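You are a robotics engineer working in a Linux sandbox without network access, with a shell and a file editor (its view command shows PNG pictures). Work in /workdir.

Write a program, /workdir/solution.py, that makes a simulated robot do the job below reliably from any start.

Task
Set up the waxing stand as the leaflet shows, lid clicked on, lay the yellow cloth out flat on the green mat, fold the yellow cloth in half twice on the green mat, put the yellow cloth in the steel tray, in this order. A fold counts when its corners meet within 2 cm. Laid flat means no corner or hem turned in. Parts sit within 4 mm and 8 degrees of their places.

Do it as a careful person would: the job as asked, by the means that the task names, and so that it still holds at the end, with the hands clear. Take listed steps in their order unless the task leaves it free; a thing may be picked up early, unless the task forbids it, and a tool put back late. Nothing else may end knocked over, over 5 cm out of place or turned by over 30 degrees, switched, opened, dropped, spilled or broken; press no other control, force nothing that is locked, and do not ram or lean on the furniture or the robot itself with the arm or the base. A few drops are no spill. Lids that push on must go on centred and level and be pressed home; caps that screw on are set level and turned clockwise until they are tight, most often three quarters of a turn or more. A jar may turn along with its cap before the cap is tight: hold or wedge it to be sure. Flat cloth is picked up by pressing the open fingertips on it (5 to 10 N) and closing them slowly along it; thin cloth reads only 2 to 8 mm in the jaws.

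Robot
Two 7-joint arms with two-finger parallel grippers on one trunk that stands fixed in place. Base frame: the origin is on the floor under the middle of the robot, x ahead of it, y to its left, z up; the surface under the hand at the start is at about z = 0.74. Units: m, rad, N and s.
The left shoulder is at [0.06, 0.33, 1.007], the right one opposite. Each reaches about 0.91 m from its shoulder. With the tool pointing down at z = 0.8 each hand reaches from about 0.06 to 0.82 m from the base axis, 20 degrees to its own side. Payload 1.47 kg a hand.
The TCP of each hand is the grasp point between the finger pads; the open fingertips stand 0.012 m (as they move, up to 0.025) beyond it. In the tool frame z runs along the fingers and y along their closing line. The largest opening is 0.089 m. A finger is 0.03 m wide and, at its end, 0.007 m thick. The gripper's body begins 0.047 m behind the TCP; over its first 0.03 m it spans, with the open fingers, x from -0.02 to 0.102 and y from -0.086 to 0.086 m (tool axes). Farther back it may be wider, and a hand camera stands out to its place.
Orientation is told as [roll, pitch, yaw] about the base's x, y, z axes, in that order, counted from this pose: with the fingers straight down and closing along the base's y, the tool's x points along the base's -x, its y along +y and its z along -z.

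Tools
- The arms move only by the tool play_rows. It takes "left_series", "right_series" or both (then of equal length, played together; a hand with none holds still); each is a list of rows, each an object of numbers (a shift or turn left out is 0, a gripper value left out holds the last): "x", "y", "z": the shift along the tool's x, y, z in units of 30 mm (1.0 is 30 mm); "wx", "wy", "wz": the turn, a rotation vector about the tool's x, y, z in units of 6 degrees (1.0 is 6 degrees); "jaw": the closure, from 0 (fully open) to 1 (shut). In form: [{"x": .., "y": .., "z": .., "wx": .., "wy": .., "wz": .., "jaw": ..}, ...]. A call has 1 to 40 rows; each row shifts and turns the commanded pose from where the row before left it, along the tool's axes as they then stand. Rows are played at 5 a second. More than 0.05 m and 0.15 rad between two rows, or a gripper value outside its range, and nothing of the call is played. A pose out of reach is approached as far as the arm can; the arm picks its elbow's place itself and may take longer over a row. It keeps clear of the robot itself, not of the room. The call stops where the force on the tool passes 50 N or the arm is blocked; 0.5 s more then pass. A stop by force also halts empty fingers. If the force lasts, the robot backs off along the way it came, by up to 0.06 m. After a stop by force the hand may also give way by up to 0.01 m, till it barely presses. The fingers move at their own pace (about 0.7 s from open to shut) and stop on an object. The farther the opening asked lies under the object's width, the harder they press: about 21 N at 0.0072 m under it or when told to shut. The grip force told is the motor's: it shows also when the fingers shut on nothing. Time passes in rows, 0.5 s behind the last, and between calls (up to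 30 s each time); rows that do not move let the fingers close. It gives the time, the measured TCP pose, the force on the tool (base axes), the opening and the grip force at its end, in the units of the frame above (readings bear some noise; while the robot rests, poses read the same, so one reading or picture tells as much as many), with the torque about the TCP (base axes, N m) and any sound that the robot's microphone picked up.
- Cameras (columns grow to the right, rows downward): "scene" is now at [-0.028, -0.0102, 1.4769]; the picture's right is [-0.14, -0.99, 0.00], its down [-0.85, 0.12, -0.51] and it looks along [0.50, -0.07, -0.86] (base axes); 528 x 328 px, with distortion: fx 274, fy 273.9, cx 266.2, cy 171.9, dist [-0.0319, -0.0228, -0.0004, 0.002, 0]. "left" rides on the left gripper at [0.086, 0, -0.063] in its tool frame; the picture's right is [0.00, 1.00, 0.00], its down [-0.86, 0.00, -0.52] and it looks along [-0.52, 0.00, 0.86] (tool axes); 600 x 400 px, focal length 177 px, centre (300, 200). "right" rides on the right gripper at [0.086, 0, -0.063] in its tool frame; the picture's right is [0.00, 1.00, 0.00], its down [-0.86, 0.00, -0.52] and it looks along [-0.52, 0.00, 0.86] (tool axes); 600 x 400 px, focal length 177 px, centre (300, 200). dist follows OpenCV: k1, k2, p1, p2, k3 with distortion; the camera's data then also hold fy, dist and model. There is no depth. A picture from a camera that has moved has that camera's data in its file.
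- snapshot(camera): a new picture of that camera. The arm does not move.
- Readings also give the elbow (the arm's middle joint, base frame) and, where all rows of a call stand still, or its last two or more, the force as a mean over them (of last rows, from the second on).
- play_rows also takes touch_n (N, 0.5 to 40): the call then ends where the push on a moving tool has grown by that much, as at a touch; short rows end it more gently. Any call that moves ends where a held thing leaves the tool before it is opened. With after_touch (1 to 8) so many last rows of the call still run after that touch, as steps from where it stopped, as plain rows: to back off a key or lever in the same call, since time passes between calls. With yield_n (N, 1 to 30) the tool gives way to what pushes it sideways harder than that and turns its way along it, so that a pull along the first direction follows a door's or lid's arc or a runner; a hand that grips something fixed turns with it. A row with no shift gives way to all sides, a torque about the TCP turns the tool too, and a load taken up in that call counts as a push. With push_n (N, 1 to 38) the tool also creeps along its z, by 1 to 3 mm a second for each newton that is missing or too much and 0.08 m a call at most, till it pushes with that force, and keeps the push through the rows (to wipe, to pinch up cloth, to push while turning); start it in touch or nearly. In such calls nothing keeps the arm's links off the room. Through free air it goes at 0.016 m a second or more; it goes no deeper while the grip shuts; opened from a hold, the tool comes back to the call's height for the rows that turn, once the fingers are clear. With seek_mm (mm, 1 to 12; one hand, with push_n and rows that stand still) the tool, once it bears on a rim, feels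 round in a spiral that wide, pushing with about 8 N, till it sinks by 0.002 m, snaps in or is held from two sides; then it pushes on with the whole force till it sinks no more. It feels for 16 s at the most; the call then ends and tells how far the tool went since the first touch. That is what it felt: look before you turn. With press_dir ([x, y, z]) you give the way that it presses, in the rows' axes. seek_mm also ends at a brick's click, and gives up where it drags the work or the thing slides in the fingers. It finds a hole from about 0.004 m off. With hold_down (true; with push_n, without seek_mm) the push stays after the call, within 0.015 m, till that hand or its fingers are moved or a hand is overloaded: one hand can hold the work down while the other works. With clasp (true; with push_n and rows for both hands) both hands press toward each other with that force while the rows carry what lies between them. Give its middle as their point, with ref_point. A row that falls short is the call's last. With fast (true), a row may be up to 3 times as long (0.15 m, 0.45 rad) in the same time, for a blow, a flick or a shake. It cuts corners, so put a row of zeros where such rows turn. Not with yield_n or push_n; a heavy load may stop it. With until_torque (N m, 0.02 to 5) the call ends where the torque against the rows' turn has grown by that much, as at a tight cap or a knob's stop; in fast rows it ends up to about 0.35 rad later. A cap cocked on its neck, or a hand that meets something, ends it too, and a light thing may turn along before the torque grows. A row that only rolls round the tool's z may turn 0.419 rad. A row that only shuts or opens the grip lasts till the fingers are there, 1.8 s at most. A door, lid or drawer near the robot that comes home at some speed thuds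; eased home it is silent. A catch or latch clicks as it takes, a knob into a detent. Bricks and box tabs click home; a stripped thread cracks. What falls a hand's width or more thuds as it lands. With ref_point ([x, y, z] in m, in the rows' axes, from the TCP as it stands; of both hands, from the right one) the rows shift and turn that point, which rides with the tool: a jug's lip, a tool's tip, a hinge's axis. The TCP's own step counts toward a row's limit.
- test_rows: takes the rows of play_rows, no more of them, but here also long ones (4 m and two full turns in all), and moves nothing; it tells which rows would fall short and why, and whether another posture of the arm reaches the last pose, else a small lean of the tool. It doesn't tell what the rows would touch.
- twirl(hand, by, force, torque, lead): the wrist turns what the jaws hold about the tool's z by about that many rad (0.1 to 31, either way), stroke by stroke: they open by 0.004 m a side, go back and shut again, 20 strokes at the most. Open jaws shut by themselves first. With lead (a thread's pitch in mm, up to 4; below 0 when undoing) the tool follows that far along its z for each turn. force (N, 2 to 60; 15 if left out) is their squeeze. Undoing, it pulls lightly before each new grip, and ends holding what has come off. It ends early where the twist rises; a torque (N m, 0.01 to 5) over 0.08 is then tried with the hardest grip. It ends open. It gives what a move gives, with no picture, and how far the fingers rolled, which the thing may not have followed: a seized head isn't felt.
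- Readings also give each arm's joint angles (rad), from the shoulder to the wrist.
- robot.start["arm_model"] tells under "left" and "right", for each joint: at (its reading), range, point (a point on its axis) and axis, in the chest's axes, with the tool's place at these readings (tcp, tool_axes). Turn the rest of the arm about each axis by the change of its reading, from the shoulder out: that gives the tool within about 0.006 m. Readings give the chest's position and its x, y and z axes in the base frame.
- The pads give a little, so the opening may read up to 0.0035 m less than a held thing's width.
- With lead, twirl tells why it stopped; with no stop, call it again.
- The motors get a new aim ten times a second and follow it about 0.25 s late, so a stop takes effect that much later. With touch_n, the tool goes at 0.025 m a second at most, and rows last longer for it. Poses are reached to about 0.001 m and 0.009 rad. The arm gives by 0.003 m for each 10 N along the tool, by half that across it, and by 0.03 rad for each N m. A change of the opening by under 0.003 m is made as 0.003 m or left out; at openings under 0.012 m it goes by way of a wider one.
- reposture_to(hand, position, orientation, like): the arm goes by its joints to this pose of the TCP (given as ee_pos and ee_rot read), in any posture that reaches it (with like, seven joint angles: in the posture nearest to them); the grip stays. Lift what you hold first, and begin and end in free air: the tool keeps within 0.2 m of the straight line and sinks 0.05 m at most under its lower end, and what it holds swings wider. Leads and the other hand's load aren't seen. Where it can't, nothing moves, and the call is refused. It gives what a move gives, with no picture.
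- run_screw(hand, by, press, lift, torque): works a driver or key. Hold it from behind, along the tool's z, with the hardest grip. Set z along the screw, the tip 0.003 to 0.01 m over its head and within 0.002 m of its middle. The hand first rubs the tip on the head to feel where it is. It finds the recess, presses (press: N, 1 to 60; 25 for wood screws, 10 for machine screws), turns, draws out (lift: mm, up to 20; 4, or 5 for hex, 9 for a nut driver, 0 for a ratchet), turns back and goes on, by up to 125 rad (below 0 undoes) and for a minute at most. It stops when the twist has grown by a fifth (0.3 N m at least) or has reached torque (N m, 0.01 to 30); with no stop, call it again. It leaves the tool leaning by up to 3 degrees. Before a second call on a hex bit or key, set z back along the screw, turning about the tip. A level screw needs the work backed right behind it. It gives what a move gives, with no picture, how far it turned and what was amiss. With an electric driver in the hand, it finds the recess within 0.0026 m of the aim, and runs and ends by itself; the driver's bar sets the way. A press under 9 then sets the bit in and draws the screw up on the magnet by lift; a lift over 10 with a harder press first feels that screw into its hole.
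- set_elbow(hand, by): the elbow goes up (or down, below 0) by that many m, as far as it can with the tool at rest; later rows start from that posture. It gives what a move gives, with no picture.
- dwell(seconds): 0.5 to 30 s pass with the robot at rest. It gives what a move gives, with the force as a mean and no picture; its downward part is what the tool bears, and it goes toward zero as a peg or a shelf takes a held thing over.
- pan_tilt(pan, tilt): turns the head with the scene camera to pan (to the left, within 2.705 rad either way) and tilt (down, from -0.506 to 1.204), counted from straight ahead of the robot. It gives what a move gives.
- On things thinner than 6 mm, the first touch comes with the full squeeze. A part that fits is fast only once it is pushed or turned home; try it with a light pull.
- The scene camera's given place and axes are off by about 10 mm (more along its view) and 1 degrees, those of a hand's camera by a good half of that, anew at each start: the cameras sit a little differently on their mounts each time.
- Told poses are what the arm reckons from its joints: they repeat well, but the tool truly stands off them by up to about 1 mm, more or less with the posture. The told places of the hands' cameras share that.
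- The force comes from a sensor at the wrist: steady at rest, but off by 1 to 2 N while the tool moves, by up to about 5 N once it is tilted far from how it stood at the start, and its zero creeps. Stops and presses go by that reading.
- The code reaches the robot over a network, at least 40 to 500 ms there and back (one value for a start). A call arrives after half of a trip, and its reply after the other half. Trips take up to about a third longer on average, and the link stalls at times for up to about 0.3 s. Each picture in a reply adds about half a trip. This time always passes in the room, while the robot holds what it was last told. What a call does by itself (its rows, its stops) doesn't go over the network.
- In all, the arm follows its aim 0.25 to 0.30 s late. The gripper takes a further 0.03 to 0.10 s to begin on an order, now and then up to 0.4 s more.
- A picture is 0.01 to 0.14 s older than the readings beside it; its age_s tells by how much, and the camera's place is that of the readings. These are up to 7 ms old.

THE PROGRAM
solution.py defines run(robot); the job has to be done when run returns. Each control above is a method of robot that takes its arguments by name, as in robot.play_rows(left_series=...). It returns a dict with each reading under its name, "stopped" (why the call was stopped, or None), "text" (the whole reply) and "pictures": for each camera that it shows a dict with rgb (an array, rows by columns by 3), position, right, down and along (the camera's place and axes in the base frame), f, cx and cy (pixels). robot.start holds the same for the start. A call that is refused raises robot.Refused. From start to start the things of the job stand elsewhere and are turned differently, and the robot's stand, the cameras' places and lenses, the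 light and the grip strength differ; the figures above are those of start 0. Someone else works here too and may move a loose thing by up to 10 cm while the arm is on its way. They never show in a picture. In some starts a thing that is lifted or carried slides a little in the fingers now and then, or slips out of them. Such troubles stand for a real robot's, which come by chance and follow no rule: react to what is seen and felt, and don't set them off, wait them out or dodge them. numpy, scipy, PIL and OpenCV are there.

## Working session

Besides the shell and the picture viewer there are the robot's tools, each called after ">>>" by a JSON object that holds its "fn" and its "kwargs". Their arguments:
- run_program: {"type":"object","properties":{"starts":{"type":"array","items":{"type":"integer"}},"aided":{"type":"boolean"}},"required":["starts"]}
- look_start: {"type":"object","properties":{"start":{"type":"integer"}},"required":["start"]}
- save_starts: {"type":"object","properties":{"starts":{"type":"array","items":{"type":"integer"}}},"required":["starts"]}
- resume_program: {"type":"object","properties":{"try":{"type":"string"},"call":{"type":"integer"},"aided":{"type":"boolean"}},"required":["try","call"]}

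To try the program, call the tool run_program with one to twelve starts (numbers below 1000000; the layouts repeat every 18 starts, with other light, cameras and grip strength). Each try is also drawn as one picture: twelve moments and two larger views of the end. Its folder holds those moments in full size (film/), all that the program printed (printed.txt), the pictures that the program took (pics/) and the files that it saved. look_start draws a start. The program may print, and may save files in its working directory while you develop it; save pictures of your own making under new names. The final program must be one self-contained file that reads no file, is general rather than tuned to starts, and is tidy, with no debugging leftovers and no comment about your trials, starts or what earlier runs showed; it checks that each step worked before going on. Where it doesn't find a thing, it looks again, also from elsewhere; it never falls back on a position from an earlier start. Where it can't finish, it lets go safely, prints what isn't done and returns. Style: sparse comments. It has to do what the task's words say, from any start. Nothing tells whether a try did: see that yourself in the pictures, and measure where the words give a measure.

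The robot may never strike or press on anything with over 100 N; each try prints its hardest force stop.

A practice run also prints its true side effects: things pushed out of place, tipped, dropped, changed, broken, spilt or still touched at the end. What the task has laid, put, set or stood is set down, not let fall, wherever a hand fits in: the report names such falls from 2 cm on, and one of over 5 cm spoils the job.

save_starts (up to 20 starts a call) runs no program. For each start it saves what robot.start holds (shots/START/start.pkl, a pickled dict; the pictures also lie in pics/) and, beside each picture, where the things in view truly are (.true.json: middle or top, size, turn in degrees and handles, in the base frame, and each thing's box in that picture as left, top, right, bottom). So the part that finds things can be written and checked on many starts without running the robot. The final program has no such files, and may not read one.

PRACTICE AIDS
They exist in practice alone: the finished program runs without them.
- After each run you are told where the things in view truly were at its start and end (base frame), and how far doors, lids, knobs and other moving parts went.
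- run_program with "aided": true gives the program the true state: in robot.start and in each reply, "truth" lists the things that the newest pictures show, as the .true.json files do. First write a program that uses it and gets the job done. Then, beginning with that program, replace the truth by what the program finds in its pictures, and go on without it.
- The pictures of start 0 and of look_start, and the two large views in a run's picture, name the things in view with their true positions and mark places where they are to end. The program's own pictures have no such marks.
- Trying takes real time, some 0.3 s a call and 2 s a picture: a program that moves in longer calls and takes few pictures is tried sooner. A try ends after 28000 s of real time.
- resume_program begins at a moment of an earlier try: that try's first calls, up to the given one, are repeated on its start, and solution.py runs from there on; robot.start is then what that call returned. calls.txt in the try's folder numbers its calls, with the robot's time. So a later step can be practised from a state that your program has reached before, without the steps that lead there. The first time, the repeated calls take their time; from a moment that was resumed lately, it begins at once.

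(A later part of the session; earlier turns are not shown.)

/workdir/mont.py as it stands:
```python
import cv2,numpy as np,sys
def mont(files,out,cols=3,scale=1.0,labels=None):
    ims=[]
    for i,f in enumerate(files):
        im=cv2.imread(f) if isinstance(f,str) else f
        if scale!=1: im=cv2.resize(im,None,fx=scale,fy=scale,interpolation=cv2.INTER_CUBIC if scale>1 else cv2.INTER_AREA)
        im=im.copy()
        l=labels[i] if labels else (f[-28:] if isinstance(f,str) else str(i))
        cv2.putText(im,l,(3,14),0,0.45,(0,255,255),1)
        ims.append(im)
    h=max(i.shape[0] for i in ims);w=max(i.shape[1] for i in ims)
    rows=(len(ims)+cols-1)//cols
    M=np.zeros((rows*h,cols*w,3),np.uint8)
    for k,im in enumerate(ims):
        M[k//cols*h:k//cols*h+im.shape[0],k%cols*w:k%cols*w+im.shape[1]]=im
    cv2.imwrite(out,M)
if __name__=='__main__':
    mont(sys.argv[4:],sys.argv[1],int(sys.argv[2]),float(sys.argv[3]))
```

```bash
cd /workdir; cat dev/motion.py dev/log.py; cat dev/run_cloth.py dev/run_flat.py dev/run_x.py dev/run_stand.py
```

```text
import copy

import numpy as np
import cv2
from scipy import ndimage
from scipy.optimize import least_squares
from scipy.spatial.transform import Rotation

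HANDS = ('left', 'right')
SIDE = {'left': 1, 'right': -1}
SHOULDER = {h: np.array([0.06, 0.33 * s, 1.007]) for h, s in SIDE.items()}
FINGERS_DOWN = np.diag([-1.0, 1.0, -1.0])
OPENING = 0.089
ARM_SPAN = 0.63
UP = np.array([0.0, 0.0, 1.0])


class Trouble(Exception):
    pass


def rotvec(v):
    return Rotation.from_rotvec(v).as_matrix()


def heading(a):
    return np.array([np.cos(a), np.sin(a)])


def bearing(v):
    return float(np.arctan2(v[1], v[0]))


def wrap(a, period=2 * np.pi):
    return (a + period / 2) % period - period / 2


def unit(v):
    return np.asarray(v, float) / max(np.linalg.norm(v), 1e-9)


def at(xy, z):
    return np.array([xy[0], xy[1], z], float)


def jaw_for(width):
    return float(np.clip(1 - width / OPENING, 0, 1))


def fingertip(width):
    """How far the fingertips stand beyond the TCP."""
    return 0.012 + 0.013 * np.sqrt(max(0.0, 1 - (width / OPENING) ** 2))


def hand_boxes(width):
    """The gripper as boxes in the tool frame, each by two opposite corners; the first six are in its camera's view."""
    pad, tip = width / 2, fingertip(width)
    half = np.array([[(-0.015, pad, tip - 0.04), (0.015, pad + 0.008, tip)],
                     [(-0.016, pad, tip - 0.065), (0.016, pad + 0.021, tip - 0.038)],
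                     [(-0.02, pad * 0.8, -0.06), (0.02, 0.052 + 0.4 * width, tip - 0.056)]])
    rest = [[(-0.04, -0.056, -0.3), (0.04, 0.056, -0.045)], [(0.03, -0.025, -0.1), (0.115, 0.025, -0.052)],
            [(-0.06, -0.03, -0.12), (0, 0.03, -0.075)]]
    return np.sort(np.concatenate([half, half * [1, -1, 1], rest]), axis=1)


def box_corners(box):
    return np.array(np.meshgrid(*box.T)).reshape(3, -1).T


def hand_points(pose, width):
    """Points along the edges of the gripper's boxes."""
    points = []
    for box in hand_boxes(width):
        corners = box_corners(box)
        for i, j in zip(*np.nonzero(np.triu((corners[:, None] != corners).sum(-1) == 1))):
            points += list(np.linspace(corners[i], corners[j], 2 + int(np.linalg.norm(corners[i] - corners[j]) / 0.03)))
    return np.unique(points, axis=0) @ pose.R.T + pose.p


def clearance(pose, width, points):
    """The least distance of the gripper from a cloud of points."""
    local = ((points - pose.p) @ pose.R)[:, None]
    boxes = hand_boxes(width)
    outside = np.maximum(boxes[:, 0] - local, local - boxes[:, 1])
    return float(np.min(np.linalg.norm(np.maximum(outside, 0), axis=-1) + np.minimum(outside.max(-1), 0)))


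class Pose:
    """Place of the TCP, yaw (not wrapped) and lean: the way the fingers point off the plumb line, in rad."""

    def __init__(self, p, yaw, lean=(0.0, 0.0)):
        self.p, self.yaw, self.lean = np.array(p, float), float(yaw), np.array(lean, float)

    @property
    def R(self):
        return rotvec([self.lean[1], -self.lean[0], 0]) @ rotvec([0, 0, self.yaw]) @ FINGERS_DOWN

    @staticmethod
    def of(p, R, near):
        z = R[:, 2]
        lean = unit(z[:2]) * np.arccos(np.clip(-z[2], -1, 1))
        flat = rotvec([-lean[1], lean[0], 0]) @ R @ FINGERS_DOWN
        return Pose(p, near + wrap(bearing(flat[:2, 0]) - near), lean)

    def shifted(self, d):
        return Pose(self.p + d, self.yaw, self.lean)

    def raised(self, z):
        return Pose(at(self.p, z), self.yaw, self.lean)

    def toward(self, other, t):
        return Pose(self.p + t * (other.p - self.p), self.yaw + t * (other.yaw - self.yaw),
                    self.lean + t * (other.lean - self.lean))


def azimuth(hand, p):
    return bearing(np.asarray(p)[:2] - SHOULDER[hand][:2])


def stretch(hand, pose):
    """Distance from shoulder to wrist that the pose takes."""
    z = pose.R[:, 2]
    a = pose.p - 0.247 * z - SHOULDER[hand]
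    along = a @ z
    return float(np.hypot(along, np.linalg.norm(a - along * z) - 0.076))


def wrist_room(hand, p, yaw):
    """How far the last joint stays from its ends, in rad."""
    return np.pi - 0.09 - abs(SIDE[hand] * (yaw - azimuth(hand, p)) - np.pi)


def reaching(hand, p, yaw, way=None, most=0.9):
    """The pose at p that leans no more than the reach needs."""
    way = heading(azimuth(hand, p)) if way is None else way
    for lean in np.arange(0, most + 0.01, 0.02):
        pose = Pose(p, yaw, lean * way)
        if stretch(hand, pose) <= ARM_SPAN:
            break
    return pose


class Body:
    """Moves the arms and keeps the newest readings."""

    def __init__(self, robot):
        self.robot = robot
        self.state = dict(robot.start)
        self.aim = {h: self.pose(h) for h in HANDS}
        self.snaps = 0

    def call(self, name, **args):
        reply = getattr(self.robot, name)(**args)
        self.state.update({k: v for k, v in reply.items() if k != 'pictures'})
        self.snaps += any(line.startswith('heard') and ('snap' in line or 'click' in line)
                          for line in reply['text'].splitlines())
        return reply

    def pose(self, hand):
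        p = np.array(self.state[hand + '_ee_pos'])
        R = Rotation.from_euler('xyz', self.state[hand + '_ee_rot']).as_matrix() @ FINGERS_DOWN
        near = azimuth(hand, p) + SIDE[hand] * (self.state[hand + '_joint angles'][6] + np.pi)
        return Pose.of(p, R, near)

    def width(self, hand):
        return self.state[hand + '_gripper_width']

    def force(self, hand):
        return np.array(self.state[hand + '_force'])

    @staticmethod
    def rows_through(poses):
        rows = []
        for a, b in zip(poses, poses[1:]):
            shift = a.R.T @ (b.p - a.p) / 0.03
            turn = Rotation.from_matrix(a.R.T @ b.R).as_rotvec() / np.radians(6)
            rows.append(dict(zip(('x', 'y', 'z', 'wx', 'wy', 'wz'), map(float, (*shift, *turn)))))
        return rows

    def steps(self, routes, step):
        tracks = {h: [self.aim[h]] for h in routes}
        for leg in zip(*routes.values()):
            legs = {h: (tracks[h][-1], b) for h, b in zip(routes, leg)}
            n = max(max(np.linalg.norm(b.p - a.p) / step,
                        np.hypot(b.yaw - a.yaw, np.linalg.norm(b.lean - a.lean)) / 0.135)
                    for a, b in legs.values())
            n = max(1, int(np.ceil(n - 1e-6)))
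            for h, (a, b) in legs.items():
                tracks[h] += [a.toward(b, (i + 1) / n) for i in range(n)]
        return tracks

    def follow(self, routes, step=0.045, jaw=None, rest=0, **options):
        """Takes the hands through their lists of poses; tells whether they got to the end."""
        tracks = self.steps(routes, step)
        for track in tracks.values():
            track += [track[-1]] * rest
        count = len(next(iter(tracks.values()))) - 1
        for i in range(0, count, 40):
            series = {}
            for h, track in tracks.items():
                rows = series[h + '_series'] = self.rows_through(track[i:i + 41])
                closure = jaw.get(h) if isinstance(jaw, dict) else jaw
                if closure is not None:
                    rows[0]['jaw'] = float(closure)
            reply = self.call('play_rows', **series, **options)
            arrived = not reply['stopped']
            for h, track in tracks.items():
                goal, now = track[min(i + 40, count)], self.pose(h)
                near = np.linalg.norm(now.p - goal.p) < 0.004 and np.linalg.norm(now.R - goal.R) < 0.06
                self.aim[h] = goal if near and not reply['stopped'] else now
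                arrived = arrived and near
            if not arrived:
                return False
        return True

    def go(self, hand, *poses, **options):
        return self.follow({hand: poses}, **options)

    def grip(self, hands, closures, **options):
        rows = [{'jaw': float(c)} for c in closures]
        reply = self.call('play_rows', **{h + '_series': rows for h in hands}, **options)
        if 'push_n' in options:
            self.aim.update({h: self.pose(h) for h in hands})
        return reply


LOG = open('log.txt', 'w')
np.set_printoptions(precision=4, suppress=True, linewidth=200)
BODY = []
def log(*a):
    print('%6.1f' % (BODY[0].state['clock'] if BODY else 0), '#%d' % COUNT[0], *[str(x).replace('np.float64', '').replace('array', '').replace('\n ', '') if not isinstance(x, str) else x for x in a], file=LOG, flush=True)
COUNT = [0]
ELB = {}
def elbow_off(b, h):
    return float(SIDE[h] * (np.array(b.state[h + '_elbow'])[:2] - SHOULDER[h][:2]) @ heading(azimuth(h, b.state[h + '_ee_pos']) + np.pi / 2))
_init, _call = Body.__init__, Body.call
def init(s, robot):
    _init(s, robot); BODY.append(s)
def call(s, name, **k):
    COUNT[0] += 1
    o = _call(s, name, **k)
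    for h in HANDS:
        e = elbow_off(s, h)
        if abs(e) > 0.09 and abs(e - ELB.get(h, 0)) > 0.03: log('   elbow', h, round(e, 2), name)
        if abs(e - ELB.get(h, 0)) > 0.03: ELB[h] = e
    extra = [l for l in o['text'].split('\n') if l and not any(l.startswith(w) for w in ('clock', 'left_', 'right_', 'chest', 'head', 'left joints', 'right joints', 'pictures', 'taken'))]
    extra = [e for e in extra if 'changed by as much' not in e and 'stops so far' not in e and not (name == 'set_elbow' and 'out of reach' in e)]
    if extra: log('   >>', name, [e[:200] for e in extra])
    return o
Body.__init__, Body.call = init, call
def true(name):
    return [t for t in BODY[0].state.get('truth', []) if name in t['name']]
def truth(stand, part, tag):
    b = BODY[0]
    if 'truth' not in b.state: return
    if tag != 'set': b.call('snapshot', camera='left')
    key = {'pot': 'wax pot', 'billet': 'sample billet'}.get(part.name, part.name.split()[-1])
    T = true(key)
    if T:
        p = b.pose('left').p
        t = min(T, key=lambda t: np.linalg.norm(t['centre'] - p))
        s = stand.seat(part.seat)
        log('   TRUE', tag, part.name, 'rel tcp', ((t['centre'] - p) * 1000).round(1), 'rel seat', ((t['centre'][:2] - s[:2]) * 1000).round(1), 'z', t['foot_top_z'], 'tilt', t['tilt'], 'yaw', round(np.degrees(wrap(np.radians(t['yaw']) - s[2], np.pi))))
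import pickle
def own():
    c = true('yellow cloth')
    return np.array(c[0]['own_corners']) if c else None
def cloth_truth(tag=''):
    c = true('yellow cloth')
    if c:
        o = own()
        log('   TRUE', tag, c[0]['own_corners'], 'open', c[0]['lies_open'], 'top', c[0]['top_z'], 'd01 12 23 30 02 13', [round(1000 * np.linalg.norm(o[i] - o[j])) for i, j in ((0, 1), (1, 2), (2, 3), (3, 0), (0, 2), (1, 3))])
SHOWN = [0]
def show(seen, *points):
    im = np.repeat(seen.mask[..., None].astype(np.uint8) * 120, 3, 2)
    def px(p): return tuple(int(v) for v in np.rint((np.asarray(p)[:2] - seen.plan.xy[0, 0]) / seen.plan.cell)[::-1])
    for p in points: cv2.circle(im, px(p), 4, (0, 255, 0), 1)
    if own() is not None:
        for p in own(): cv2.circle(im, px(p), 3, (0, 0, 255), -1)
    SHOWN[0] += 1
    cv2.imwrite('sil_%02d.png' % SHOWN[0], im[::-1, ::-1])
def checkpoint(site, tag):
    pickle.dump({k: v for k, v in vars(site).items() if k != 'body'}, open('site.pkl', 'wb'))
    log('CHECKPOINT', tag)
def resume(robot, run):
    b = Body(robot); site = Site(b)
    vars(site).update(pickle.load(open(f'/workdir/runs/{run}/site.pkl', 'rb')))
    return b, site, Cloth(site)
def refresh(cam='scene'):
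    BODY[0].call('snapshot', camera=cam)
def guarded(f):
    def run(robot):
        try: f(robot)
        except Exception:
            import traceback; log('CRASH', traceback.format_exc()[-700:])
    return run
def variant():
    n = int(open('/workdir/dev/variant').read()); open('/workdir/dev/variant', 'w').write(str(n + 1)); log('VARIANT', n); return n
def stage(tag):
    c = true('yellow cloth')
    if c:
        o = own(); D = lambda i, j, n=3: round(1000 * np.linalg.norm((o[i] - o[j])[:n]))
        P = [(0, 1), (1, 2), (2, 3), (3, 0), (0, 2), (1, 3)]
        log('STAGE', tag, 'open', c[0]['lies_open'], [D(*p) for p in P], 'xy', [D(*p, 2) for p in P] if tag in ('fold1', 'fold2', 'tray') else '', 'z', ((o[:, 2] - 0.744) * 1000).round().astype(int).tolist())
@guarded
def run(robot):
    b=Body(robot);site=Site(b)
    site.find_mat();log('mat',site.mat)
    views=site.study_mat('left');site.note_leaflet(views);site.park('left')
    site.study_mat('right');site.park('right');checkpoint(site,'calibrated');log(site.mat,site.leaflet)
    c=Cloth(site)
    for attempt in range(2):
        try:
            if not c.open_up():
                log('STAGE open_up failed'); c.put_down(); continue
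            seen=c.survey();stage('rough')
            for i in range(2):
                if seen.share<0.5 or seen.share>0.95: break
                ok=c.spread(seen)
                seen=c.survey();stage('spread' if ok else 'spread missed')
            if seen.share>0.93: break
        except Slipped as e:
            log('STAGE slipped',e); c.put_down()
    else: return
    for i in range(2):
        ok=c.fold_once(seen); seen=c.survey(); stage('fold1' if ok else 'fold1 missed')
        if ok: break
    for i in range(2):
        ok=c.fold_again(seen); seen=c.survey(); stage('fold2' if ok else 'fold2 missed')
        if ok: break
    c.aside('left'); c.find_tray()
    assert c.stow(seen)
    site.look_from('right',at(c.tray,1.0),jaw=1,behind=0.06); stage('tray')
@guarded
def run(robot):
    b=Body(robot);site=Site(b)
    site.find_mat();log('mat',site.mat)
    views=site.study_mat('left');site.note_leaflet(views);site.park('left')
    site.study_mat('right');site.park('right');checkpoint(site,'calibrated');log(site.mat,site.leaflet)
    c=Cloth(site)
    for attempt in range(2):
        try:
            if not c.open_up():
                log('STAGE open_up failed'); c.put_down(); continue
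            seen=c.survey();stage('rough')
            for i in range(2):
                if seen.share<0.5 or seen.share>0.97: break
                ok=c.spread(seen)
                seen=c.survey();stage('spread' if ok else 'spread missed')
            if seen.share>0.9: break
        except Slipped as e:
            log('STAGE slipped',e); c.put_down()
@guarded
def run(robot):
    b,site,c=resume(robot,'072_start1'); checkpoint(site,'')
    seen=c.survey()
    c.fold_once(seen); seen=c.survey(); stage('fold1')
    c.fold_again(seen); seen=c.survey(); stage('fold2')
def run(robot):
    b=Body(robot);site=Site(b)
    site.find_mat();log('mat',site.mat)
    views=site.study_mat('left');log('mat',site.mat,site.mounts)
    st=Stand(site);st.survey(views);log('mat',site.mat,site.mounts,'leaflet',site.leaflet,'plate',st.plate,st.loose)
    st.set_up()
    site.park('left');site.look('scene')
```

```bash
cd /workdir; cat dev/site.py; sed -n 335,366p dev/cloth.py
```

```text
MAT = Shape(rectangle(MAT_SIDE, MAT_SIDE), MAT_TOP, 'green', 0.15, cell=0.007, yaws=(-0.8, 0.8))
PLATE = Shape(rectangle(0.25, 0.1), 0.748, 'bright', 0.3, cell=0.004)
LEAFLET = Shape(rectangle(0.03, 0.42), 0.745, 'bright', 0.4, cell=0.005, sides=(1, 2, 3), yaws=(-0.7, 0.7))
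TRAY = Shape(rectangle(0.218, 0.218), 0.765, 'pale', 0.11, cell=0.003, yaws=(-np.pi / 4, np.pi / 4))
TRAY.cues = [('pale', (-0.5, 1, -0.5))]
CAMERA = np.array([0.086, 0, -0.063])
PARK = {h: Pose([0.34, 0.42 * s, 1.06], 2.6 * s) for h, s in SIDE.items()}


def prism(outline, place, low, high):
    points = along_outline(outline, 0.008)[0]
    heights = np.linspace(low, high, int((high - low) / 0.012) + 2)
    return placed(np.concatenate([level(points, z) for z in heights]), place)


def strain(hand, pose):
    """What a pose costs the arm; infinite out of reach."""
    span = stretch(hand, pose)
    if not 0.135 < span < ARM_SPAN or wrist_room(hand, pose.p, pose.yaw) < 0.12:
        return np.inf
    return 40 * max(0, 0.19 - span) + 20 * max(0, span - 0.6) + 2.5 * np.linalg.norm(pose.lean)


def own_yaw(hand, p, yaw):
    """The same yaw, counted as the hand's last joint can take it."""
    middle = azimuth(hand, p) + SIDE[hand] * np.pi
    return middle + wrap(yaw - middle)


def drawn_in(hand, pose):
    while stretch(hand, pose) > ARM_SPAN:
        pose = pose.shifted(at(-0.005 * heading(azimuth(hand, pose.p)), 0))
    return pose


class Site:
    """What is known of the table, and moves that keep clear of it."""

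    def __init__(self, body):
        self.body = body
        self.mounts = {}
        self.obstacles = {}
        self.mat = self.leaflet = None

    def cloud(self, but=()):
        return np.concatenate([[[0, 0, 0]]] + [c for name, c in self.obstacles.items() if name not in but])

    def room(self, pose, width, cloud):
        corners = np.concatenate([box_corners(box) for box in hand_boxes(width)[[1, 2, 4, 5, 6, 7, 8]]])
        near = cloud[np.linalg.norm(cloud - pose.p + 0.1 * pose.R[:, 2], axis=1) < 0.25]
        above = np.min(corners @ pose.R[2]) + pose.p[2] - TABLE
        return min(above, clearance(pose, width, near)) if len(near) else above

    def other_hand(self, hand):
        other = HANDS[hand == 'left']
        pose = self.body.aim[other]
        wrist = pose.p - 0.27 * pose.R[:, 2]
        arm = np.linspace(wrist, self.body.state[other + '_elbow'], 8)[:, None] + 0.06 * np.r_[np.eye(3), -np.eye(3)]
        return np.r_[hand_points(pose, self.body.width(other)), arm.reshape(-1, 3)]

    def route(self, hand, goal, floor, width, but=()):
        """The lowest clear way up, across and down."""
        here, cloud = self.body.aim[hand], np.r_[self.cloud(but), self.other_hand(hand)]
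        options = []
        for rise in np.arange(0, 0.2, 0.03):
            a, b = (drawn_in(hand, p.raised(max(p.p[2], floor + rise))) for p in (here, goal))
            for share in (0.5, 0.0, 1.0):
                middle = a.toward(b, share)
                middle = drawn_in(hand, Pose((a.p + b.p) / 2, middle.yaw, middle.lean))
                poses = [p.toward(q, t) for p, q in ((a, middle), (middle, b)) for t in np.linspace(0, 1, 7)]
                room = min(self.room(p, width, cloud) for p in poses)
                sound = all(stretch(hand, p) > 0.135 and wrist_room(hand, p.p, p.yaw) > 0 for p in poses)
                options.append((min(room, 0.02) - (not sound), -len(options), [a, middle, b, goal]))
                if options[-1][0] >= 0.02:
                    return options[-1][2]
        return max(options)[2]

    def tuck(self, hand):
        elbow = np.array(self.body.state[hand + '_elbow'])[:2] - SHOULDER[hand][:2]
        if abs(elbow @ heading(azimuth(hand, self.body.aim[hand].p) + np.pi / 2)) > 0.07:
            self.body.call('set_elbow', hand=hand, by=0.2)

    def travel(self, hand, goal, floor=0.86, jaw=None, but=(), **options):
        body = self.body
        width = body.width(hand) if jaw is None else max(body.width(hand), OPENING * (1 - jaw))
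        self.tuck(hand)
        arrived = body.go(hand, *self.route(hand, goal, floor, width, but), jaw=jaw, rest=2, **options)
        self.tuck(hand)
        return arrived

    def park(self, *hands):
        for hand in hands:
            self.travel(hand, PARK[hand], floor=0.95)

    def look(self, camera):
        view = View(self.body.call('snapshot', camera=camera)['pictures'][camera], self.mounts.get(camera, np.zeros(6)))
        if camera in HANDS:
            pose = self.body.pose(camera)
            for box in [*hand_boxes(self.body.width(camera))[:6], np.array([(-0.03, -0.056, -0.056), (0.032, 0.056, -0.045)])]:
                view.hide(box_corners(box) @ pose.R.T + pose.p)
        return view

    def viewpoint(self, hand, point, yaw=None, lean=None, behind=0.0):
        """A pose that brings the hand's camera to the point or as near to it as may be."""
        cloud, way = np.r_[self.cloud(), self.other_hand(hand)], heading(azimuth(hand, point))
        wish = self.body.aim[hand].yaw if yaw is None else own_yaw(hand, point, yaw)
        options = []
        for turn in np.arange(-3, 3.1, 0.25):
            for tilt in [0 * way, 0.2 * way, 0.4 * way] if lean is None else [lean]:
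                for back in (0, 0.02, 0.05, 0.1, 0.15, 0.2, 0.3, -0.05, -0.1):
                    pose = Pose(point, wish + turn, tilt)
                    pose = pose.shifted(at(-back * way, 0) - pose.R @ (CAMERA - [behind, 0, 0]))
                    cost = strain(hand, pose) + 25 * abs(back) + abs(turn) * (0.3 if yaw is None else 4)
                    options.append((cost, len(options), pose))
        for cost, _, pose in sorted(options):
            if np.isfinite(cost) and self.room(pose, OPENING, cloud) > 0.02:
                return pose
        raise Trouble('found no place to look from')

    def look_from(self, hand, point, yaw=None, lean=None, jaw=None, behind=0.0):
        self.travel(hand, self.viewpoint(hand, point, yaw, lean, behind), jaw=jaw)
        return self.look(hand)

    def find_mat(self):
        self.body.follow({h: [self.body.aim[h].raised(max(1.03, self.body.aim[h].p[2]))] for h in HANDS}, jaw=1)
        self.park(*HANDS)
        for head in (None, (0, 1.0), (0.4, 0.9), (-0.4, 0.9), (0, 0.7)):
            if head:
                self.body.call('pan_tilt', pan=head[0], tilt=head[1])
            view = self.look('scene')
            for place in MAT.search([view], (0.25, -0.5), (0.85, 0.5)):
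                self.mat, share = MAT.fit([view], place)
                if share > 0.4:
                    return
        raise Trouble('the green mat is not to be seen')

    def calibrate(self, camera, views):
        """Finds how a camera really sits, from the mat's edges in its pictures."""
        x = np.r_[np.zeros(6), self.mat]
        doubt = np.r_[[0.02] * 3, [0.01] * 3, [0.02, 0.02, 0.05] if camera in HANDS else [1e-5] * 3]

        def misfit(y, seen):
            for view in views:
                view.set_mount(y[:6])
            return np.r_[MAT.misfit(views, seen, y[6:]), (y - np.r_[np.zeros(6), self.mat]) / doubt]

        for reach in (25, 8, 3, 2):
            seen = [MAT.sightings(view, x[6:], reach, all_sides=True) for view in views]
            x = least_squares(misfit, x, loss='cauchy', f_scale=reach / 6, x_scale=doubt, args=(seen,)).x
            off = misfit(x, seen)[:-9]
        if np.sum(np.abs(off) < 1) < 100 * len(views):
            return False
        self.mounts[camera], self.mat = x[:6], x[6:]
        return True

    def study_mat(self, hand):
        side, views = SIDE[hand], []
        for attempt in range(2):
            for ahead, aside, height, yaw, lean in ((0.05, 0.2, 0.28, 3.1, 0), (0.05, -0.05, 0.2, 3.1, 0),
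                                                    (-0.1, -0.1, 0.25, 1.6, 0), (0.0, -0.05, 0.25, 1.6, 0.4),
                                                    (-0.1, 0.1, 0.3, 0.3, 0)):
                point = at(self.mat[:2] + [ahead, side * aside], TABLE + height + 0.03 * attempt)
                views.append(self.look_from(hand, point, side * yaw, np.array([0, -side * lean]), jaw=1))
            if self.calibrate(hand, views):
                return views
        raise Trouble(f'the {hand} camera does not show the mat clearly')

    def note_leaflet(self, views):
        for place in LEAFLET.search(views, self.mat[:2] + [0.1, -0.3], self.mat[:2] + [0.45, 0.7]):
            across, up = np.meshgrid(np.linspace(-0.22, 0.22, 23), np.linspace(0, 1, 18))
            sheet = np.stack([0.193 * up - 0.018, across, TABLE + 0.268 * up], -1).reshape(-1, 3)
            self.leaflet, self.obstacles['leaflet'] = place, placed(sheet, place)

    def behind_leaflet(self, xy):
        if self.leaflet is None:
            return np.zeros(xy.shape[:-1], bool)
        ahead, aside = np.moveaxis(turned(xy - self.leaflet[:2], -self.leaflet[2]), -1, 0)
        return (ahead > -0.02) & (np.abs(aside) < 0.21 + 0.2 * ahead)
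    def take_tip(self, way, above, yaw):
        """Pinches a single layer by the tip that points that way, with the left hand."""
        for depth in (0.042, 0.056, 0.07):
            seen = self.look_at('left', above, 0.22, yaw)
            if not seen:
                return False
            tip, inward = seen.tip(way, 0.06)
            log('tip', tip, inward); show(seen, tip)
            pinch = Pinch.inside(tip + depth * inward, across(inward), -0.02, 0.02, yaw, centred=True)
            if self.pinch({'left': pinch}) and (self.body.width('left') < 0.00225 or depth > 0.06):
                return True
            self.let_go('left')
        return False

    def pair(self, ahead, z, gap, yaws):
        return {h: [self.held(h, self.spot(ahead, side * gap / 2, z), yaws[h])] for h, side in SIDE.items()}

    def tension(self):
        return (self.body.force('right') - self.body.force('left'))[1] / 2

    def hang(self, ahead, depth, apart, yaws):
        """Lifts the cloth till it hangs taut between the hands; gives their height and distance."""
        body, top = self.body, MAT_TOP + SHUT + depth + 0.015
        here = {h: body.aim[h] for h in HANDS}
        gap = np.clip(np.linalg.norm(here['left'].p - here['right'].p) - 0.015, 0.15, apart)
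        there = self.pair(ahead, top, gap, yaws)
        for turn in (0.5, 1, 0):
            half = {h: self.held(h, (here[h].p + there[h][0].p) / 2 + 0.03 * UP, here[h].toward(there[h][0], turn).yaw) for h in HANDS}
            room = min(hands_apart(dict(zip(HANDS, pair))) for pair in zip(*body.steps({h: [half[h]] + there[h] for h in HANDS}, 0.05).values()))
            if room > 0.008:
                break
        else:
```

```bash
cd /workdir; cat dev/stand.py
```

```text
PLATE_TOP = 0.748
RING, SLOTS = -0.085, (0.005, 0.095)


class Part:
    """A part of the stand. Each grip is the turn of the hand against the part, the width and a cost."""

    def __init__(self, name, shape, height, grips, finger_floor, seat, foot, entry):
        self.name, self.shape, self.height, self.grips = name, shape, height, grips
        self.finger_floor, self.seat, self.foot, self.entry = finger_floor, seat, foot, entry
        self.seated = shape.lifted(foot - TABLE)

    def cloud(self, place, foot=TABLE):
        top = min(self.height, self.shape.points[:, 2].max() - TABLE + 0.003)
        return np.r_[prism(self.shape.outline, place, foot, foot + top),
                     prism(circle(0.009, 8), place, foot + top, foot + self.height)]


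def all_round(width):
    return [(turn, width, 0) for turn in np.arange(24) * np.pi / 12]


REST = Shape(rectangle(0.016, 0.07), 0.788, 'blue', 0.2, solid_from=0.743)
REST.points[:, 2] = np.interp(np.abs(REST.points[:, 1]), [0.0215, 0.022, 0.027], [0.78, 0.789, 0.794])
REST_GRIPS = [(np.pi / 2, 0.016, 0), (-np.pi / 2, 0.016, 0), (0, 0.07, 1.5), (np.pi, 0.07, 1.5)]
POT = Part('pot', Shape(circle(0.0237), 0.798, 'red', 0.25, rim=True), 0.058, all_round(0.05), 0.026,
           RING, PLATE_TOP, 0.03)
LID = Part('lid', Shape(circle(0.028), 0.756, 'red', 0.3, solid_from=0.742), 0.016, all_round(0.056), 0.0025,
           RING, 0.798, 0.02)
DAUBER = Part('dauber', Shape(circle(0.0205), 0.78, 'orange', 0.15), 0.074, all_round(0.018), 0.045, RING, 0.774, 0.05)
RESTS = [Part(name, REST, 0.054, REST_GRIPS, 0.017, slot, PLATE_TOP, 0.024)
         for name, slot in zip(('first rest', 'second rest'), SLOTS)]
BILLET = Part('billet', Shape(rectangle(0.14, 0.04), 0.764, 'bright', 0.4, cell=0.003), 0.024,
              [(0, 0.04, 0), (np.pi, 0.04, 0)], 0.003, np.mean(SLOTS), 0.788, 0.024)
BILLET.seated = Shape(BILLET.shape.outline, 0.812, 'warm', 0.04, cell=0.003)
PARTS = [POT, LID, DAUBER, *RESTS, BILLET]


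class Stand:
    """Sets up the waxing stand with the left hand."""
    hand = 'left'

    def __init__(self, site):
        self.site, self.body = site, site.body
        self.plate = None
        self.loose = {}
        self.pot_offset = np.zeros(3)
        self.left = list(PARTS)

    def overview(self, attempt=0):
        site = self.site
        spots = ([(0.12, 0.22, 1.6, 0), (0.12, 0.42, 3.1, 0.35), (-0.03, 0.38, 0.6, 0)],
                 [(0.1, 0.05, 1.0, 0), (0.18, 0.3, 3.1, 0.45), (0.05, 0.5, 4.6, 0)])[attempt % 2]
        return [site.look_from(self.hand, at(site.mat[:2] + (x, y), TABLE + 0.31), yaw, np.array([lean, 0]), jaw=1)
                for x, y, yaw, lean in spots]

    def area(self):
        return self.site.mat[:2] + [-0.2, -0.15], self.site.mat[:2] + [0.36, 0.7]

    def find_parts(self, views):
        self.loose.clear()
        for shape in dict.fromkeys(part.shape for part in reversed(self.left)):
            parts = [part for part in self.left if part.shape is shape]
            for part, place in zip(parts, shape.search(views, *self.area(), len(parts), self.taken_up)):
                self.note(part, shape.fit(views, place, (3, 2))[0])

    def taken_up(self, xy):
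        """Where no further part can be standing."""
        taken = self.site.behind_leaflet(xy)
        for place, half in [(self.plate, (0.125, 0.05))] + [
                (self.loose[p.name], p.shape.outline.max(0) + 0.005) for p in self.left if p.name in self.loose]:
            taken |= np.all(np.abs(turned(xy - place[:2], -place[2])) < half, -1)
        return taken

    def note(self, part, place):
        self.loose[part.name] = place
        self.site.obstacles[part.name] = part.cloud(place)

    def find_plate(self, views):
        site = self.site
        for place in PLATE.search(views, *self.area()):
            views = [site.look_from(self.hand, at(placed([[along, 0.0]], place)[0], TABLE + 0.21), place[2] + np.pi / 2)
                     for along in (-0.06, 0.06)]
            place, share = PLATE.fit(views, place)
            if share > 0.5:
                self.plate = min((place + [0, 0, turn] for turn in (0, np.pi)), key=lambda p: -self.slot_marks(views, p))
                site.obstacles['plate'] = np.r_[
                    prism(circle(0.032), self.seat(RING), PLATE_TOP, 0.77),
                    np.concatenate([prism(rectangle(0.028, 0.084), self.seat(s), PLATE_TOP, 0.762) for s in SLOTS])]
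                return True
        return False

    @staticmethod
    def slot_marks(views, place):
        """How much straight edge there is where the outer slot would be with the plate lying this way round."""
        across = np.arange(-0.018, 0.0181, 0.001) + SLOTS[1]
        grid = np.stack(np.meshgrid(across, np.linspace(-0.03, 0.03, 25), [0.758]), -1)[:, :, 0]
        total = 0
        for view in views:
            px = view.project(placed(grid, place))
            if view.shows(px).all():
                total += np.abs(np.median(np.diff(sample(view.tone('bright'), px), axis=1), axis=0)).sum()
        return total

    def seat(self, along):
        return np.r_[placed([[along, 0.0]], self.plate)[0], self.plate[2]]

    def target(self, part):
        return self.seat(part.seat) + {LID: 1, DAUBER: 0.5}.get(part, 0) * self.pot_offset

    def survey(self, mat_views):
        site = self.site
        for attempt in range(3):
            views = self.overview(attempt)
            site.calibrate(self.hand, mat_views + views)
            if site.leaflet is None:
                site.note_leaflet(views + mat_views[-1:])
            if self.plate is not None or self.find_plate(views):
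                self.find_parts(views)
                if len(self.loose) == len(self.left):
                    return
        if self.plate is None:
            raise Trouble('the base plate is not to be seen')

    def inspect(self, shape, place, within):
        """Finds an outline from straight above, near the given place."""
        long = shape.radius > 0.05
        yaw = place[2] + np.pi / 2 if long else None
        if long and np.cos(yaw - azimuth(self.hand, place)) > 0:
            yaw += np.pi
        for _ in range(3):
            view = self.site.look_from(self.hand, at(place, shape.z + (0.2 if long else 0.16)), yaw, jaw=0)
            found = shape.near([view], place, within)
            if found is None or np.linalg.norm(found[:2] - place[:2]) < 0.008:
                break
            place = found
        return found

    def locate(self, part):
        for attempt in range(4):
            place = self.inspect(part.shape, self.loose[part.name], 0.02) if part.name in self.loose else None
            if place is not None:
                self.note(part, place)
                return place
            self.find_parts(self.overview(attempt))
        raise Trouble(f'the {part.name} is not to be found')

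    def holds(self, part, place, foot, turns, width, lean):
        """Poses of the hand that hold the part at this place."""
        depth, drop = min(0.012, part.height / 2), 0.015 * abs(np.sin(lean))
        for turn in turns:
            yaw = own_yaw(self.hand, place, place[2] + turn)
            pose = Pose(at(place, foot + part.finger_floor + depth * np.cos(lean) + drop), yaw, lean * heading(yaw))
            yield pose.shifted((depth - fingertip(width)) * pose.R[:, 2])

    def cost(self, pose, width, cloud, lift):
        cost = max(strain(self.hand, pose), strain(self.hand, pose.shifted(lift * UP)))
        if np.isfinite(cost):
            room = min(self.site.room(pose.shifted(z * UP), width, cloud) for z in (0, lift / 2))
            cost += 300 * max(0, 0.012 - room) + 50 * (room < 0.001)
        return cost + 0.15 * abs(pose.yaw - self.body.aim[self.hand].yaw)

    def plan(self, part, place, foot):
        """The best pair of poses for taking the part and for setting it in."""
        cloud, seat = self.site.cloud(but=[part.name]), self.target(part)
        around = self.site.cloud(but=[part.name, 'plate'] + [p.name for p in PARTS if p.seat == part.seat])
        best = (np.inf,)
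        for lean in sorted(np.arange(-0.9, 0.91, 0.075), key=abs):
            if 5 * abs(lean) > best[0]:
                break
            for width in {grip[1] for grip in part.grips}:
                turns, _, extra = zip(*(grip for grip in part.grips if grip[1] == width))
                gap = min(OPENING, width + 0.022)
                take = min((self.cost(p, gap, cloud, part.height), i, p)
                           for i, p in enumerate(self.holds(part, place, foot, turns, width, lean)))
                if take[0] < best[0]:
                    put = min((self.cost(p, width + 0.012, around, 0.04), i, p)
                              for i, p in enumerate(self.holds(part, seat, part.foot, turns, width, lean)))
                    best = min(best, (take[0] + put[0] + extra[0], width, gap, take[2], put[2]), key=lambda b: b[0])
        if not np.isfinite(best[0]):
            raise Trouble(f'the {part.name} is out of reach')
        return best[1:]

    def take(self, part, shape, place, foot):
        """Grips the part if it is still at its place; gives its width and the poses here and at its seat."""
        body, site, hand = self.body, self.site, self.hand
        width, gap, take, put = self.plan(part, place, foot)
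        above = take.shifted((part.height - part.finger_floor + 0.012) * UP)
        if not site.travel(hand, above, floor=0.85, jaw=jaw_for(gap), but=[part.name]):
            return None
        now = shape.near([site.look(hand)], place, 0.006)
        log('check', part.name, now is not None and (now - place).round(4), 'lean', take.lean.round(2), 'w', width)
        if now is None or np.linalg.norm(now[:2] - place[:2]) > 0.0045:
            return None
        if self.lower(take, 6, step=0.01) < 0.002:
            body.grip([hand], np.linspace(jaw_for(gap), jaw_for(width - 0.01), 5))
            body.grip([hand], [1])
            if self.holding(width):
                return width, take, put
            body.grip([hand], [jaw_for(gap)] * 3)
        body.go(hand, above)
        return None

    def lower(self, goal, force, step=0.004):
        """Goes down until the hand bears on something, twice to be sure; gives its height over the goal."""
        height = np.inf
        for _ in range(4):
            arrived = self.body.go(self.hand, goal, step=step, rest=1, touch_n=force)
            before, height = height, self.body.pose(self.hand).p[2] - goal.p[2]
            if arrived or before - height < 0.002:
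                break
        return height

    def holding(self, width):
        return abs(self.body.width(self.hand) - width + 0.001) < 0.004 and 'left the tool' not in str(self.body.state['stopped'])

    def carry(self, part, width, foot, put):
        site, here = self.site, self.body.aim[self.hand]
        cloud = site.cloud(but=['leaflet'])
        path = np.linspace(here.p[:2], put.p[:2], 20)
        near = np.linalg.norm(cloud[:, None, :2] - path, axis=-1).min(1) < part.shape.radius + 0.03
        floor = cloud[near, 2].max(initial=TABLE) + 0.018 + here.p[2] - foot
        self.body.go(self.hand, here.shifted(0.02 * UP), step=0.01)
        arrived = self.holding(width) and site.travel(self.hand, put.shifted((part.entry + 0.008) * UP), floor, step=0.03)
        return arrived and self.holding(width)

    def set_in(self, part, put):
        """Lowers the held part into its seat; tells whether it went in."""
        body, hand = self.body, self.hand
        height = self.lower(put.shifted(-0.005 * UP), 4) - 0.005
        log('touch', part.name, round(height, 4))
        if height > (0.011 if part is BILLET else 0.007):
            body.grip([hand], [1] * 3, push_n=8, seek_mm=6, press_dir=[float(v) for v in -put.R[2]])
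            height = body.pose(hand).p[2] - put.p[2]
            log('seek', part.name, (body.pose(hand).p - put.p).round(4), body.force(hand))
        return height < (0.016 if part in (POT, DAUBER) else 0.012)

    def press(self, snaps, most):
        """Presses down a millimetre at a time until the lid is heard to snap."""
        start = self.body.aim[self.hand]
        for depth in np.arange(0.001, 0.013, 0.001):
            if self.body.snaps > snaps or self.body.force(self.hand)[2] > most:
                break
            self.body.go(self.hand, start.shifted(-depth * UP), rest=1)

    def press_lid_home(self, place, snaps):
        pose = min((Pose(at(place, LID.seated.z + fingertip(0.036)), own_yaw(self.hand, place, yaw), lean)
                    for yaw in np.arange(12) * np.pi / 6 for lean in [(0, 0)]),
                   key=lambda p: self.cost(p, 0.036, self.site.cloud(but=['pot', 'lid']), 0.03))
        self.site.travel(self.hand, pose.shifted(0.025 * UP), jaw=jaw_for(0.036), but=['pot', 'lid'])
        self.lower(pose.shifted(-0.003 * UP), 4)
        self.press(snaps, 30)
        self.body.go(self.hand, pose.shifted(0.03 * UP), step=0.015)

    def let_go(self, part, width):
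        body, hand = self.body, self.hand
        if body.force(hand)[2] > 3:
            body.go(hand, body.pose(hand))
        body.grip([hand], [jaw_for(width + 0.012)] * 3)
        body.go(hand, body.aim[hand].shifted((part.height - part.finger_floor + 0.02) * UP), step=0.015)

    def put_back(self, part, width, take):
        body, hand = self.body, self.hand
        body.go(hand, body.aim[hand].shifted(0.02 * UP), step=0.01)
        self.site.travel(hand, take.shifted(0.02 * UP), floor=body.aim[hand].p[2] + 0.02, step=0.03)
        self.lower(take.shifted(-0.004 * UP), 4)
        self.let_go(part, width)

    def fit(self, part):
        body, site, hand = self.body, self.site, self.hand
        seat, snaps, misplaced = self.seat(part.seat), body.snaps, None
        for _ in range(7):
            shape, place, foot = misplaced or (part.shape, self.locate(part), TABLE)
            grip = self.take(part, shape, place, foot)
            if grip is None:
                continue
            width, take, put = grip
            truth(self, part, 'taken')
            misplaced = None
            site.obstacles.pop(part.name, None)
            carried = self.carry(part, width, foot, put)
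            truth(self, part, 'carried' if carried else 'LOST')
            if not (carried and self.set_in(part, put)):
                if self.holding(width):
                    self.put_back(part, width, take)
                continue
            if part is LID:
                self.press(snaps, 18)
            self.let_go(part, width)
            site.obstacles[part.name] = part.cloud(seat, part.foot)
            place = self.inspect(part.seated, seat, 0.008 if part is not BILLET else 0.02)
            log('seen', part.name, place is not None and (place - seat).round(4))
            truth(self, part, 'set')
            if place is None:
                self.loose.pop(part.name, None)
            elif part in (DAUBER, BILLET) and np.linalg.norm(place[:2] - self.target(part)[:2]) > 0.0024:
                misplaced = part.seated, place, part.foot
            else:
                for _ in range(2):
                    if part is LID and body.snaps == snaps:
                        self.press_lid_home(place, snaps)
                if part is LID and body.snaps == snaps:
                    raise Trouble('the lid did not click on')
                if part in (POT, LID):
                    self.pot_offset = np.r_[place[:2] - seat[:2], 0]
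                return
        raise Trouble(f'the {part.name} could not be set in')

    def set_up(self):
        while self.left:
            self.fit(self.left[0])
            self.loose.pop(self.left.pop(0).name, None)
```

```bash
cd /workdir; cat dev/vision.py; cat lg.sh st.sh mk.sh pp.py
```

```text
TABLE = 0.74
MAT_TOP = 0.743
MAT_SIDE = 0.39


def turned(points, yaw):
    points = np.asarray(points, float)
    R = rotvec([0, 0, yaw])
    return points @ R.T if points.shape[-1] == 3 else points @ R[:2, :2].T


def placed(points, place):
    """Points of a model that stands at place: x, y and yaw."""
    points = turned(points, place[2])
    points[..., :2] += place[:2]
    return points


def level(xy, z):
    xy = np.asarray(xy, float)
    return np.concatenate([xy, np.full(xy.shape[:-1] + (1,), z)], -1)


def rectangle(length, width):
    return np.array([[1, -1], [1, 1], [-1, 1], [-1, -1]]) * [length / 2, width / 2]


def circle(radius, n=24):
    return radius * heading(np.arange(n) * 2 * np.pi / n).T


def along_outline(corners, spacing, margin=0.0):
    """Points on the sides of a polygon, and the way of the side at each."""
    points, ways = [], []
    for a, b in zip(corners, np.roll(corners, -1, 0)):
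        length = np.linalg.norm(b - a)
        n = max(1, int((length - 2 * margin) / spacing))
        for s in margin + (np.arange(n) + 0.5) / n * (length - 2 * margin):
            points.append(a + s * unit(b - a))
            ways.append(unit(b - a))
    return np.array(points), np.array(ways)


def sample(image, px):
    return ndimage.map_coordinates(image, [px[..., 1], px[..., 0]], order=1, mode='nearest')


class View:
    """A picture with its camera; mount is the camera's turn and shift from where it is told to be."""

    def __init__(self, picture, mount=np.zeros(6)):
        self.rgb = np.asarray(picture['rgb'], np.float32)
        self.told = np.array(picture['position']), np.array([picture[k] for k in ('right', 'down', 'along')])
        self.focal = np.array([picture['f'], picture.get('fy', picture['f'])])
        self.centre = np.array([picture['cx'], picture['cy']]) - 0.5
        self.dist = np.array(picture.get('dist', np.zeros(5)), float)
        self.clear = np.ones(self.rgb.shape[:2], np.uint8)
        self.set_mount(mount)

    def set_mount(self, mount):
        position, axes = self.told
        self.position, self.axes = position + mount[3:] @ axes, rotvec(mount[:3]) @ axes

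    def distort(self, u):
        k1, k2, p1, p2, k3 = self.dist
        x, y = u[..., 0], u[..., 1]
        r = np.minimum(x * x + y * y, 2.0)
        scale = 1 + r * (k1 + r * (k2 + r * k3))
        return np.stack([x * scale + 2 * p1 * x * y + p2 * (r + 2 * x * x),
                         y * scale + 2 * p2 * x * y + p1 * (r + 2 * y * y)], -1)

    def project(self, points):
        c = (np.asarray(points) - self.position) @ self.axes.T
        return self.distort(c[..., :2] / np.maximum(c[..., 2:], 1e-3)) * self.focal + self.centre

    def rays(self, px):
        seen = (np.asarray(px, float) - self.centre) / self.focal
        u = seen.copy()
        for _ in range(8 if self.dist.any() else 0):
            u += seen - self.distort(u)
        return level(u, 1.0) @ self.axes

    def on_level(self, px, z):
        rays = self.rays(px)
        return self.position[:2] + rays[..., :2] * (z - self.position[2]) / np.minimum(rays[..., 2:], -1e-3)

    def shows(self, px):
        rows, columns = self.clear.shape
        i = np.rint(np.clip(px, -1, 1e4)).astype(int)
        inside = (i[..., 0] > 0) & (i[..., 0] < columns - 1) & (i[..., 1] > 0) & (i[..., 1] < rows - 1)
        return inside & (self.clear[np.clip(i[..., 1], 0, rows - 1), np.clip(i[..., 0], 0, columns - 1)] > 0)

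    def hide(self, points, margin=3):
        points = points[(points - self.position) @ self.axes[2] > 0.01]
        if len(points):
            hull = cv2.convexHull(np.rint(self.project(points)).astype(np.int32))
            cv2.fillConvexPoly(self.clear, hull, 0)
            cv2.polylines(self.clear, [hull], True, 0, 2 * margin)

    def edges(self, image, points, ways, reach, least=2.5):
        """Where the image falls most steeply across each piece of an outline that runs anticlockwise from above."""
        px = self.project(points)
        way = self.project(points + 0.001 * ways) - px
        normal = way[:, ::-1] * [-1, 1] / np.linalg.norm(way, axis=1, keepdims=True)
        offsets = np.arange(-reach - 1, reach + 1.1, 0.5)
        lines = px[:, None] + offsets[:, None] * normal[:, None]
        fall = -ndimage.gaussian_filter1d(sample(image, lines), 1.6, axis=1, order=1, mode='nearest') * 2
        best = np.clip(fall.argmax(1), 1, len(offsets) - 2)
        a, b, c = (fall[np.arange(len(px)), best + k] for k in (-1, 0, 1))
        shift = offsets[best] + 0.25 * np.clip((a - c) / np.minimum(a - 2 * b + c, -1e-9), -2, 2)
        found = px + shift[:, None] * normal
        good = (b > least) & (np.abs(shift) < reach) & self.shows(found + 3 * normal) & self.shows(found - 3 * normal)
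        return good, found, normal

    def tone(self, name, linear=False):
        """How much each pixel has of a colour. On the log scale shade matters little; the linear keeps edges true."""
        r, g, b = np.moveaxis(self.rgb if linear else np.log(self.rgb + 12), -1, 0)
        return {'bright': lambda: r,
                'dark': lambda: -g,
                'pale': lambda: b,
                'green': lambda: g - r,
                'warm': lambda: r - b,
                'blue': lambda: b - r,
                'red': lambda: r - g - np.abs(g - b),
                'yellow': lambda: np.minimum(r, g) - b,
                'orange': lambda: np.minimum(r - b, 2.5 * (g - b))}[name]()


class Plan:
    """A grid over a part of the table, on which pictures are laid out as seen from straight above."""

    def __init__(self, low, high, cell):
        self.cell = cell
        self.xy = np.stack(np.meshgrid(*(np.arange(a, b, cell) for a, b in zip(low, high)), indexing='ij'), -1)

    def of(self, view, image, z):
        px = view.project(level(self.xy, z)).astype(np.float32)
        laid = cv2.remap(image, px[..., 0], px[..., 1], cv2.INTER_LINEAR)
        return np.where(view.shows(px), laid, np.nan)


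class Shape:
    """The outline of a thing's top, and the colour in which it stands out."""

    def __init__(self, outline, z, tone, least, solid_from=None, cell=0.002, sides=range(4), yaws=None, rim=False):
        self.outline, self.z, self.tone, self.least, self.cell, self.sides = outline, z, tone, least, cell, sides
        self.edge = 'dark' if rim else tone
        self.cues = [(tone, (1, 0, -1))] + [('dark', (0.5, -1, 0.5))] * rim
        self.radius = np.linalg.norm(outline, axis=1).max()
        self.round = len(outline) > 4
        self.yaws = [0.0] if self.round else np.arange(*(yaws or (0, np.pi)), 2 * cell / self.radius)
        self.levels = [z] if solid_from is None else [solid_from, (solid_from + z) / 2, z]
        self.points, self.ways = along_outline(level(outline, z), min(0.005, self.radius / 20), 0 if self.round else 0.002)
        self.outward = self.ways[:, 1::-1] * [1, -1]
        self.side = np.rint(np.arctan2(self.outward[:, 1], self.outward[:, 0]) / (np.pi / 2)).astype(int) % 4

    def lifted(self, rise):
        shape = copy.copy(self)
        shape.z, shape.points, shape.levels = self.z + rise, self.points + rise * UP, [z + rise for z in self.levels]
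        return shape

    def near(self, views, place, within):
        """The outline's place if it is found close to the given one."""
        starts = self.search(views, place[:2] - within - self.cell, place[:2] + within + self.cell)
        for start, least in [(start, 0.55) for start in starts] + [(place, 0.8)]:
            found, share = self.fit(views, start)
            if share > least:
                return found
        return None

    def laid_out(self, views, plan, tone):
        laid = np.array([np.min([plan.of(v, v.tone(tone), z) for z in self.levels], 0) for v in views])
        seen = np.isfinite(laid).sum(0)
        nearest = ndimage.distance_transform_edt(seen == 0, return_distances=False, return_indices=True)
        image = np.nansum(laid, 0) / np.maximum(seen, 1)
        return cv2.GaussianBlur((image[tuple(nearest)] if seen.any() else image).astype(np.float32), (0, 0), 0.7)

    def search(self, views, low, high, count=1, barred=None):
        """The best places of the outline, judged mainly by the contrast at its weakest side."""
        cell, half = self.cell, int(self.radius / self.cell) + 4
        plan = Plan(np.subtract(low, half * cell), np.add(high, half * cell), cell)
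        cues = [(self.laid_out(views, plan, tone), weights) for tone, weights in self.cues]
        best, turn = np.full(plan.xy.shape[:2], -9.0), np.zeros(plan.xy.shape[:2])
        for yaw in self.yaws:
            scores = np.zeros((len(self.sides),) + best.shape)
            for score, side in zip(scores, self.sides):
                for image, weights in cues:
                    kernel = np.zeros((2 * half + 1,) * 2, np.float32)
                    for offset, weight in zip((-1.8, 0, 1.8), weights):
                        points = (self.points[:, :2] + offset * cell * self.outward)[self.side == side]
                        cells = np.rint(turned(points, yaw) / cell).astype(int) + half
                        np.add.at(kernel, tuple(cells.T), weight / len(points))
                    score += cv2.filter2D(image, -1, kernel)
            score = 0.8 * scores.min(0) + 0.2 * scores.mean(0)
            turn[score > best] = yaw
            best = np.maximum(best, score)
        best[np.any((plan.xy < low) | (plan.xy > high), -1)] = -9
        if barred:
            best[barred(plan.xy)] = -9
        found = []
        while len(found) < count and best.max() > self.least:
            i = np.unravel_index(best.argmax(), best.shape)
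            found.append(np.r_[plan.xy[i], turn[i]])
            self.last = best[i]
            best[np.linalg.norm(plan.xy - plan.xy[i], axis=-1) < 0.035] = -9
        return found

    def sightings(self, view, place, reach, all_sides=False):
        """Edge points for the sides that face away from the camera: only they are true outlines."""
        points = placed(self.points, place)
        good, found, normal = view.edges(view.tone(self.edge, linear=True), points, turned(self.ways, place[2]), reach)
        away = np.sum(turned(self.outward, place[2]) * (view.position - points)[:, :2], 1) < 0.004
        away = (away | all_sides) & view.shows(view.project(points))
        good &= away
        return self.points[good], found[good], normal[good], away.sum()

    @staticmethod
    def misfit(views, sightings, place):
        return np.concatenate([np.sum((v.project(placed(points, place)) - found) * normal, 1)
                               for v, (points, found, normal, _) in zip(views, sightings)])

    def fit(self, views, place, reaches=(7, 3, 2)):
        """Refines a place on the edges in the pictures; gives it and the share of the outline that bears it out."""
        for reach in reaches:
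            seen, start = [self.sightings(v, place, reach) for v in views], np.array(place, float)
            result = least_squares(lambda p: np.r_[self.misfit(views, seen, p), (p - start) * [50, 50, 2]], start,
                                   loss='cauchy', f_scale=reach / 4, x_scale=[0.002, 0.002, 0.03])
            place = result.x
        shown = max(sum(s[3] for s in seen), 0.25 * len(self.points))
        return place, np.sum(np.abs(result.fun[:-3]) < 1.5) / shown
#!/bin/bash
# lg.sh rundir [full]
if [ -n "$2" ]; then sed -E 's/d01 12 23 30 02 13//' $1/log.txt | cut -c1-250; else sed -E 's/TRUE +[a-z]* ?\[\[.*\]\]/T/; s/d01 12 23 30 02 13//' $1/log.txt | cut -c1-200; fi
#!/bin/bash
cd /workdir; for d in $(ls -d runs/$1_start* | sort -V); do echo "== $d"; grep -E -A${2:-0} --no-group-separator 'STAGE|CRASH|Error|Trouble|Slipped' $d/log.txt | sed 's/STAGE //' | cut -c1-170; done
#!/bin/bash
cd /workdir; cat dev/motion.py dev/vision.py dev/site.py dev/stand.py $(ls dev/cloth.py 2>/dev/null) dev/log.py > solution.py; cat >> solution.py
python3 -m py_compile solution.py
import sys,glob,cv2,numpy as np
from mont import mont
# pp.py cols scale x0 x1 y0 y1 run:index ... ; index into the run's own pictures (':' = all)
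x0,x1,y0,y1=map(int,sys.argv[3:7]); ims=[];names=[]
for a in sys.argv[7:]:
    r,c=a.split(':'); d=glob.glob('runs/'+(r.replace('_','_start') if '_' in r else r+'_*'))[0]
    fs=sorted(f for f in glob.glob(d+'/pics/*.png') if not f.split('/')[-1].startswith('000'))
    for i in ([int(k) for k in c.split(',')] if c else range(len(fs))):
        im=cv2.imread(fs[i])[y0:y1,x0:x1]
        ims.append((im*min(3,230/max(1,np.percentile(im,98)))).clip(0,255).astype('uint8')); names.append(f'{r}:{i}')
mont(ims,'v/a.png',int(sys.argv[1]),float(sys.argv[2]),names)
```

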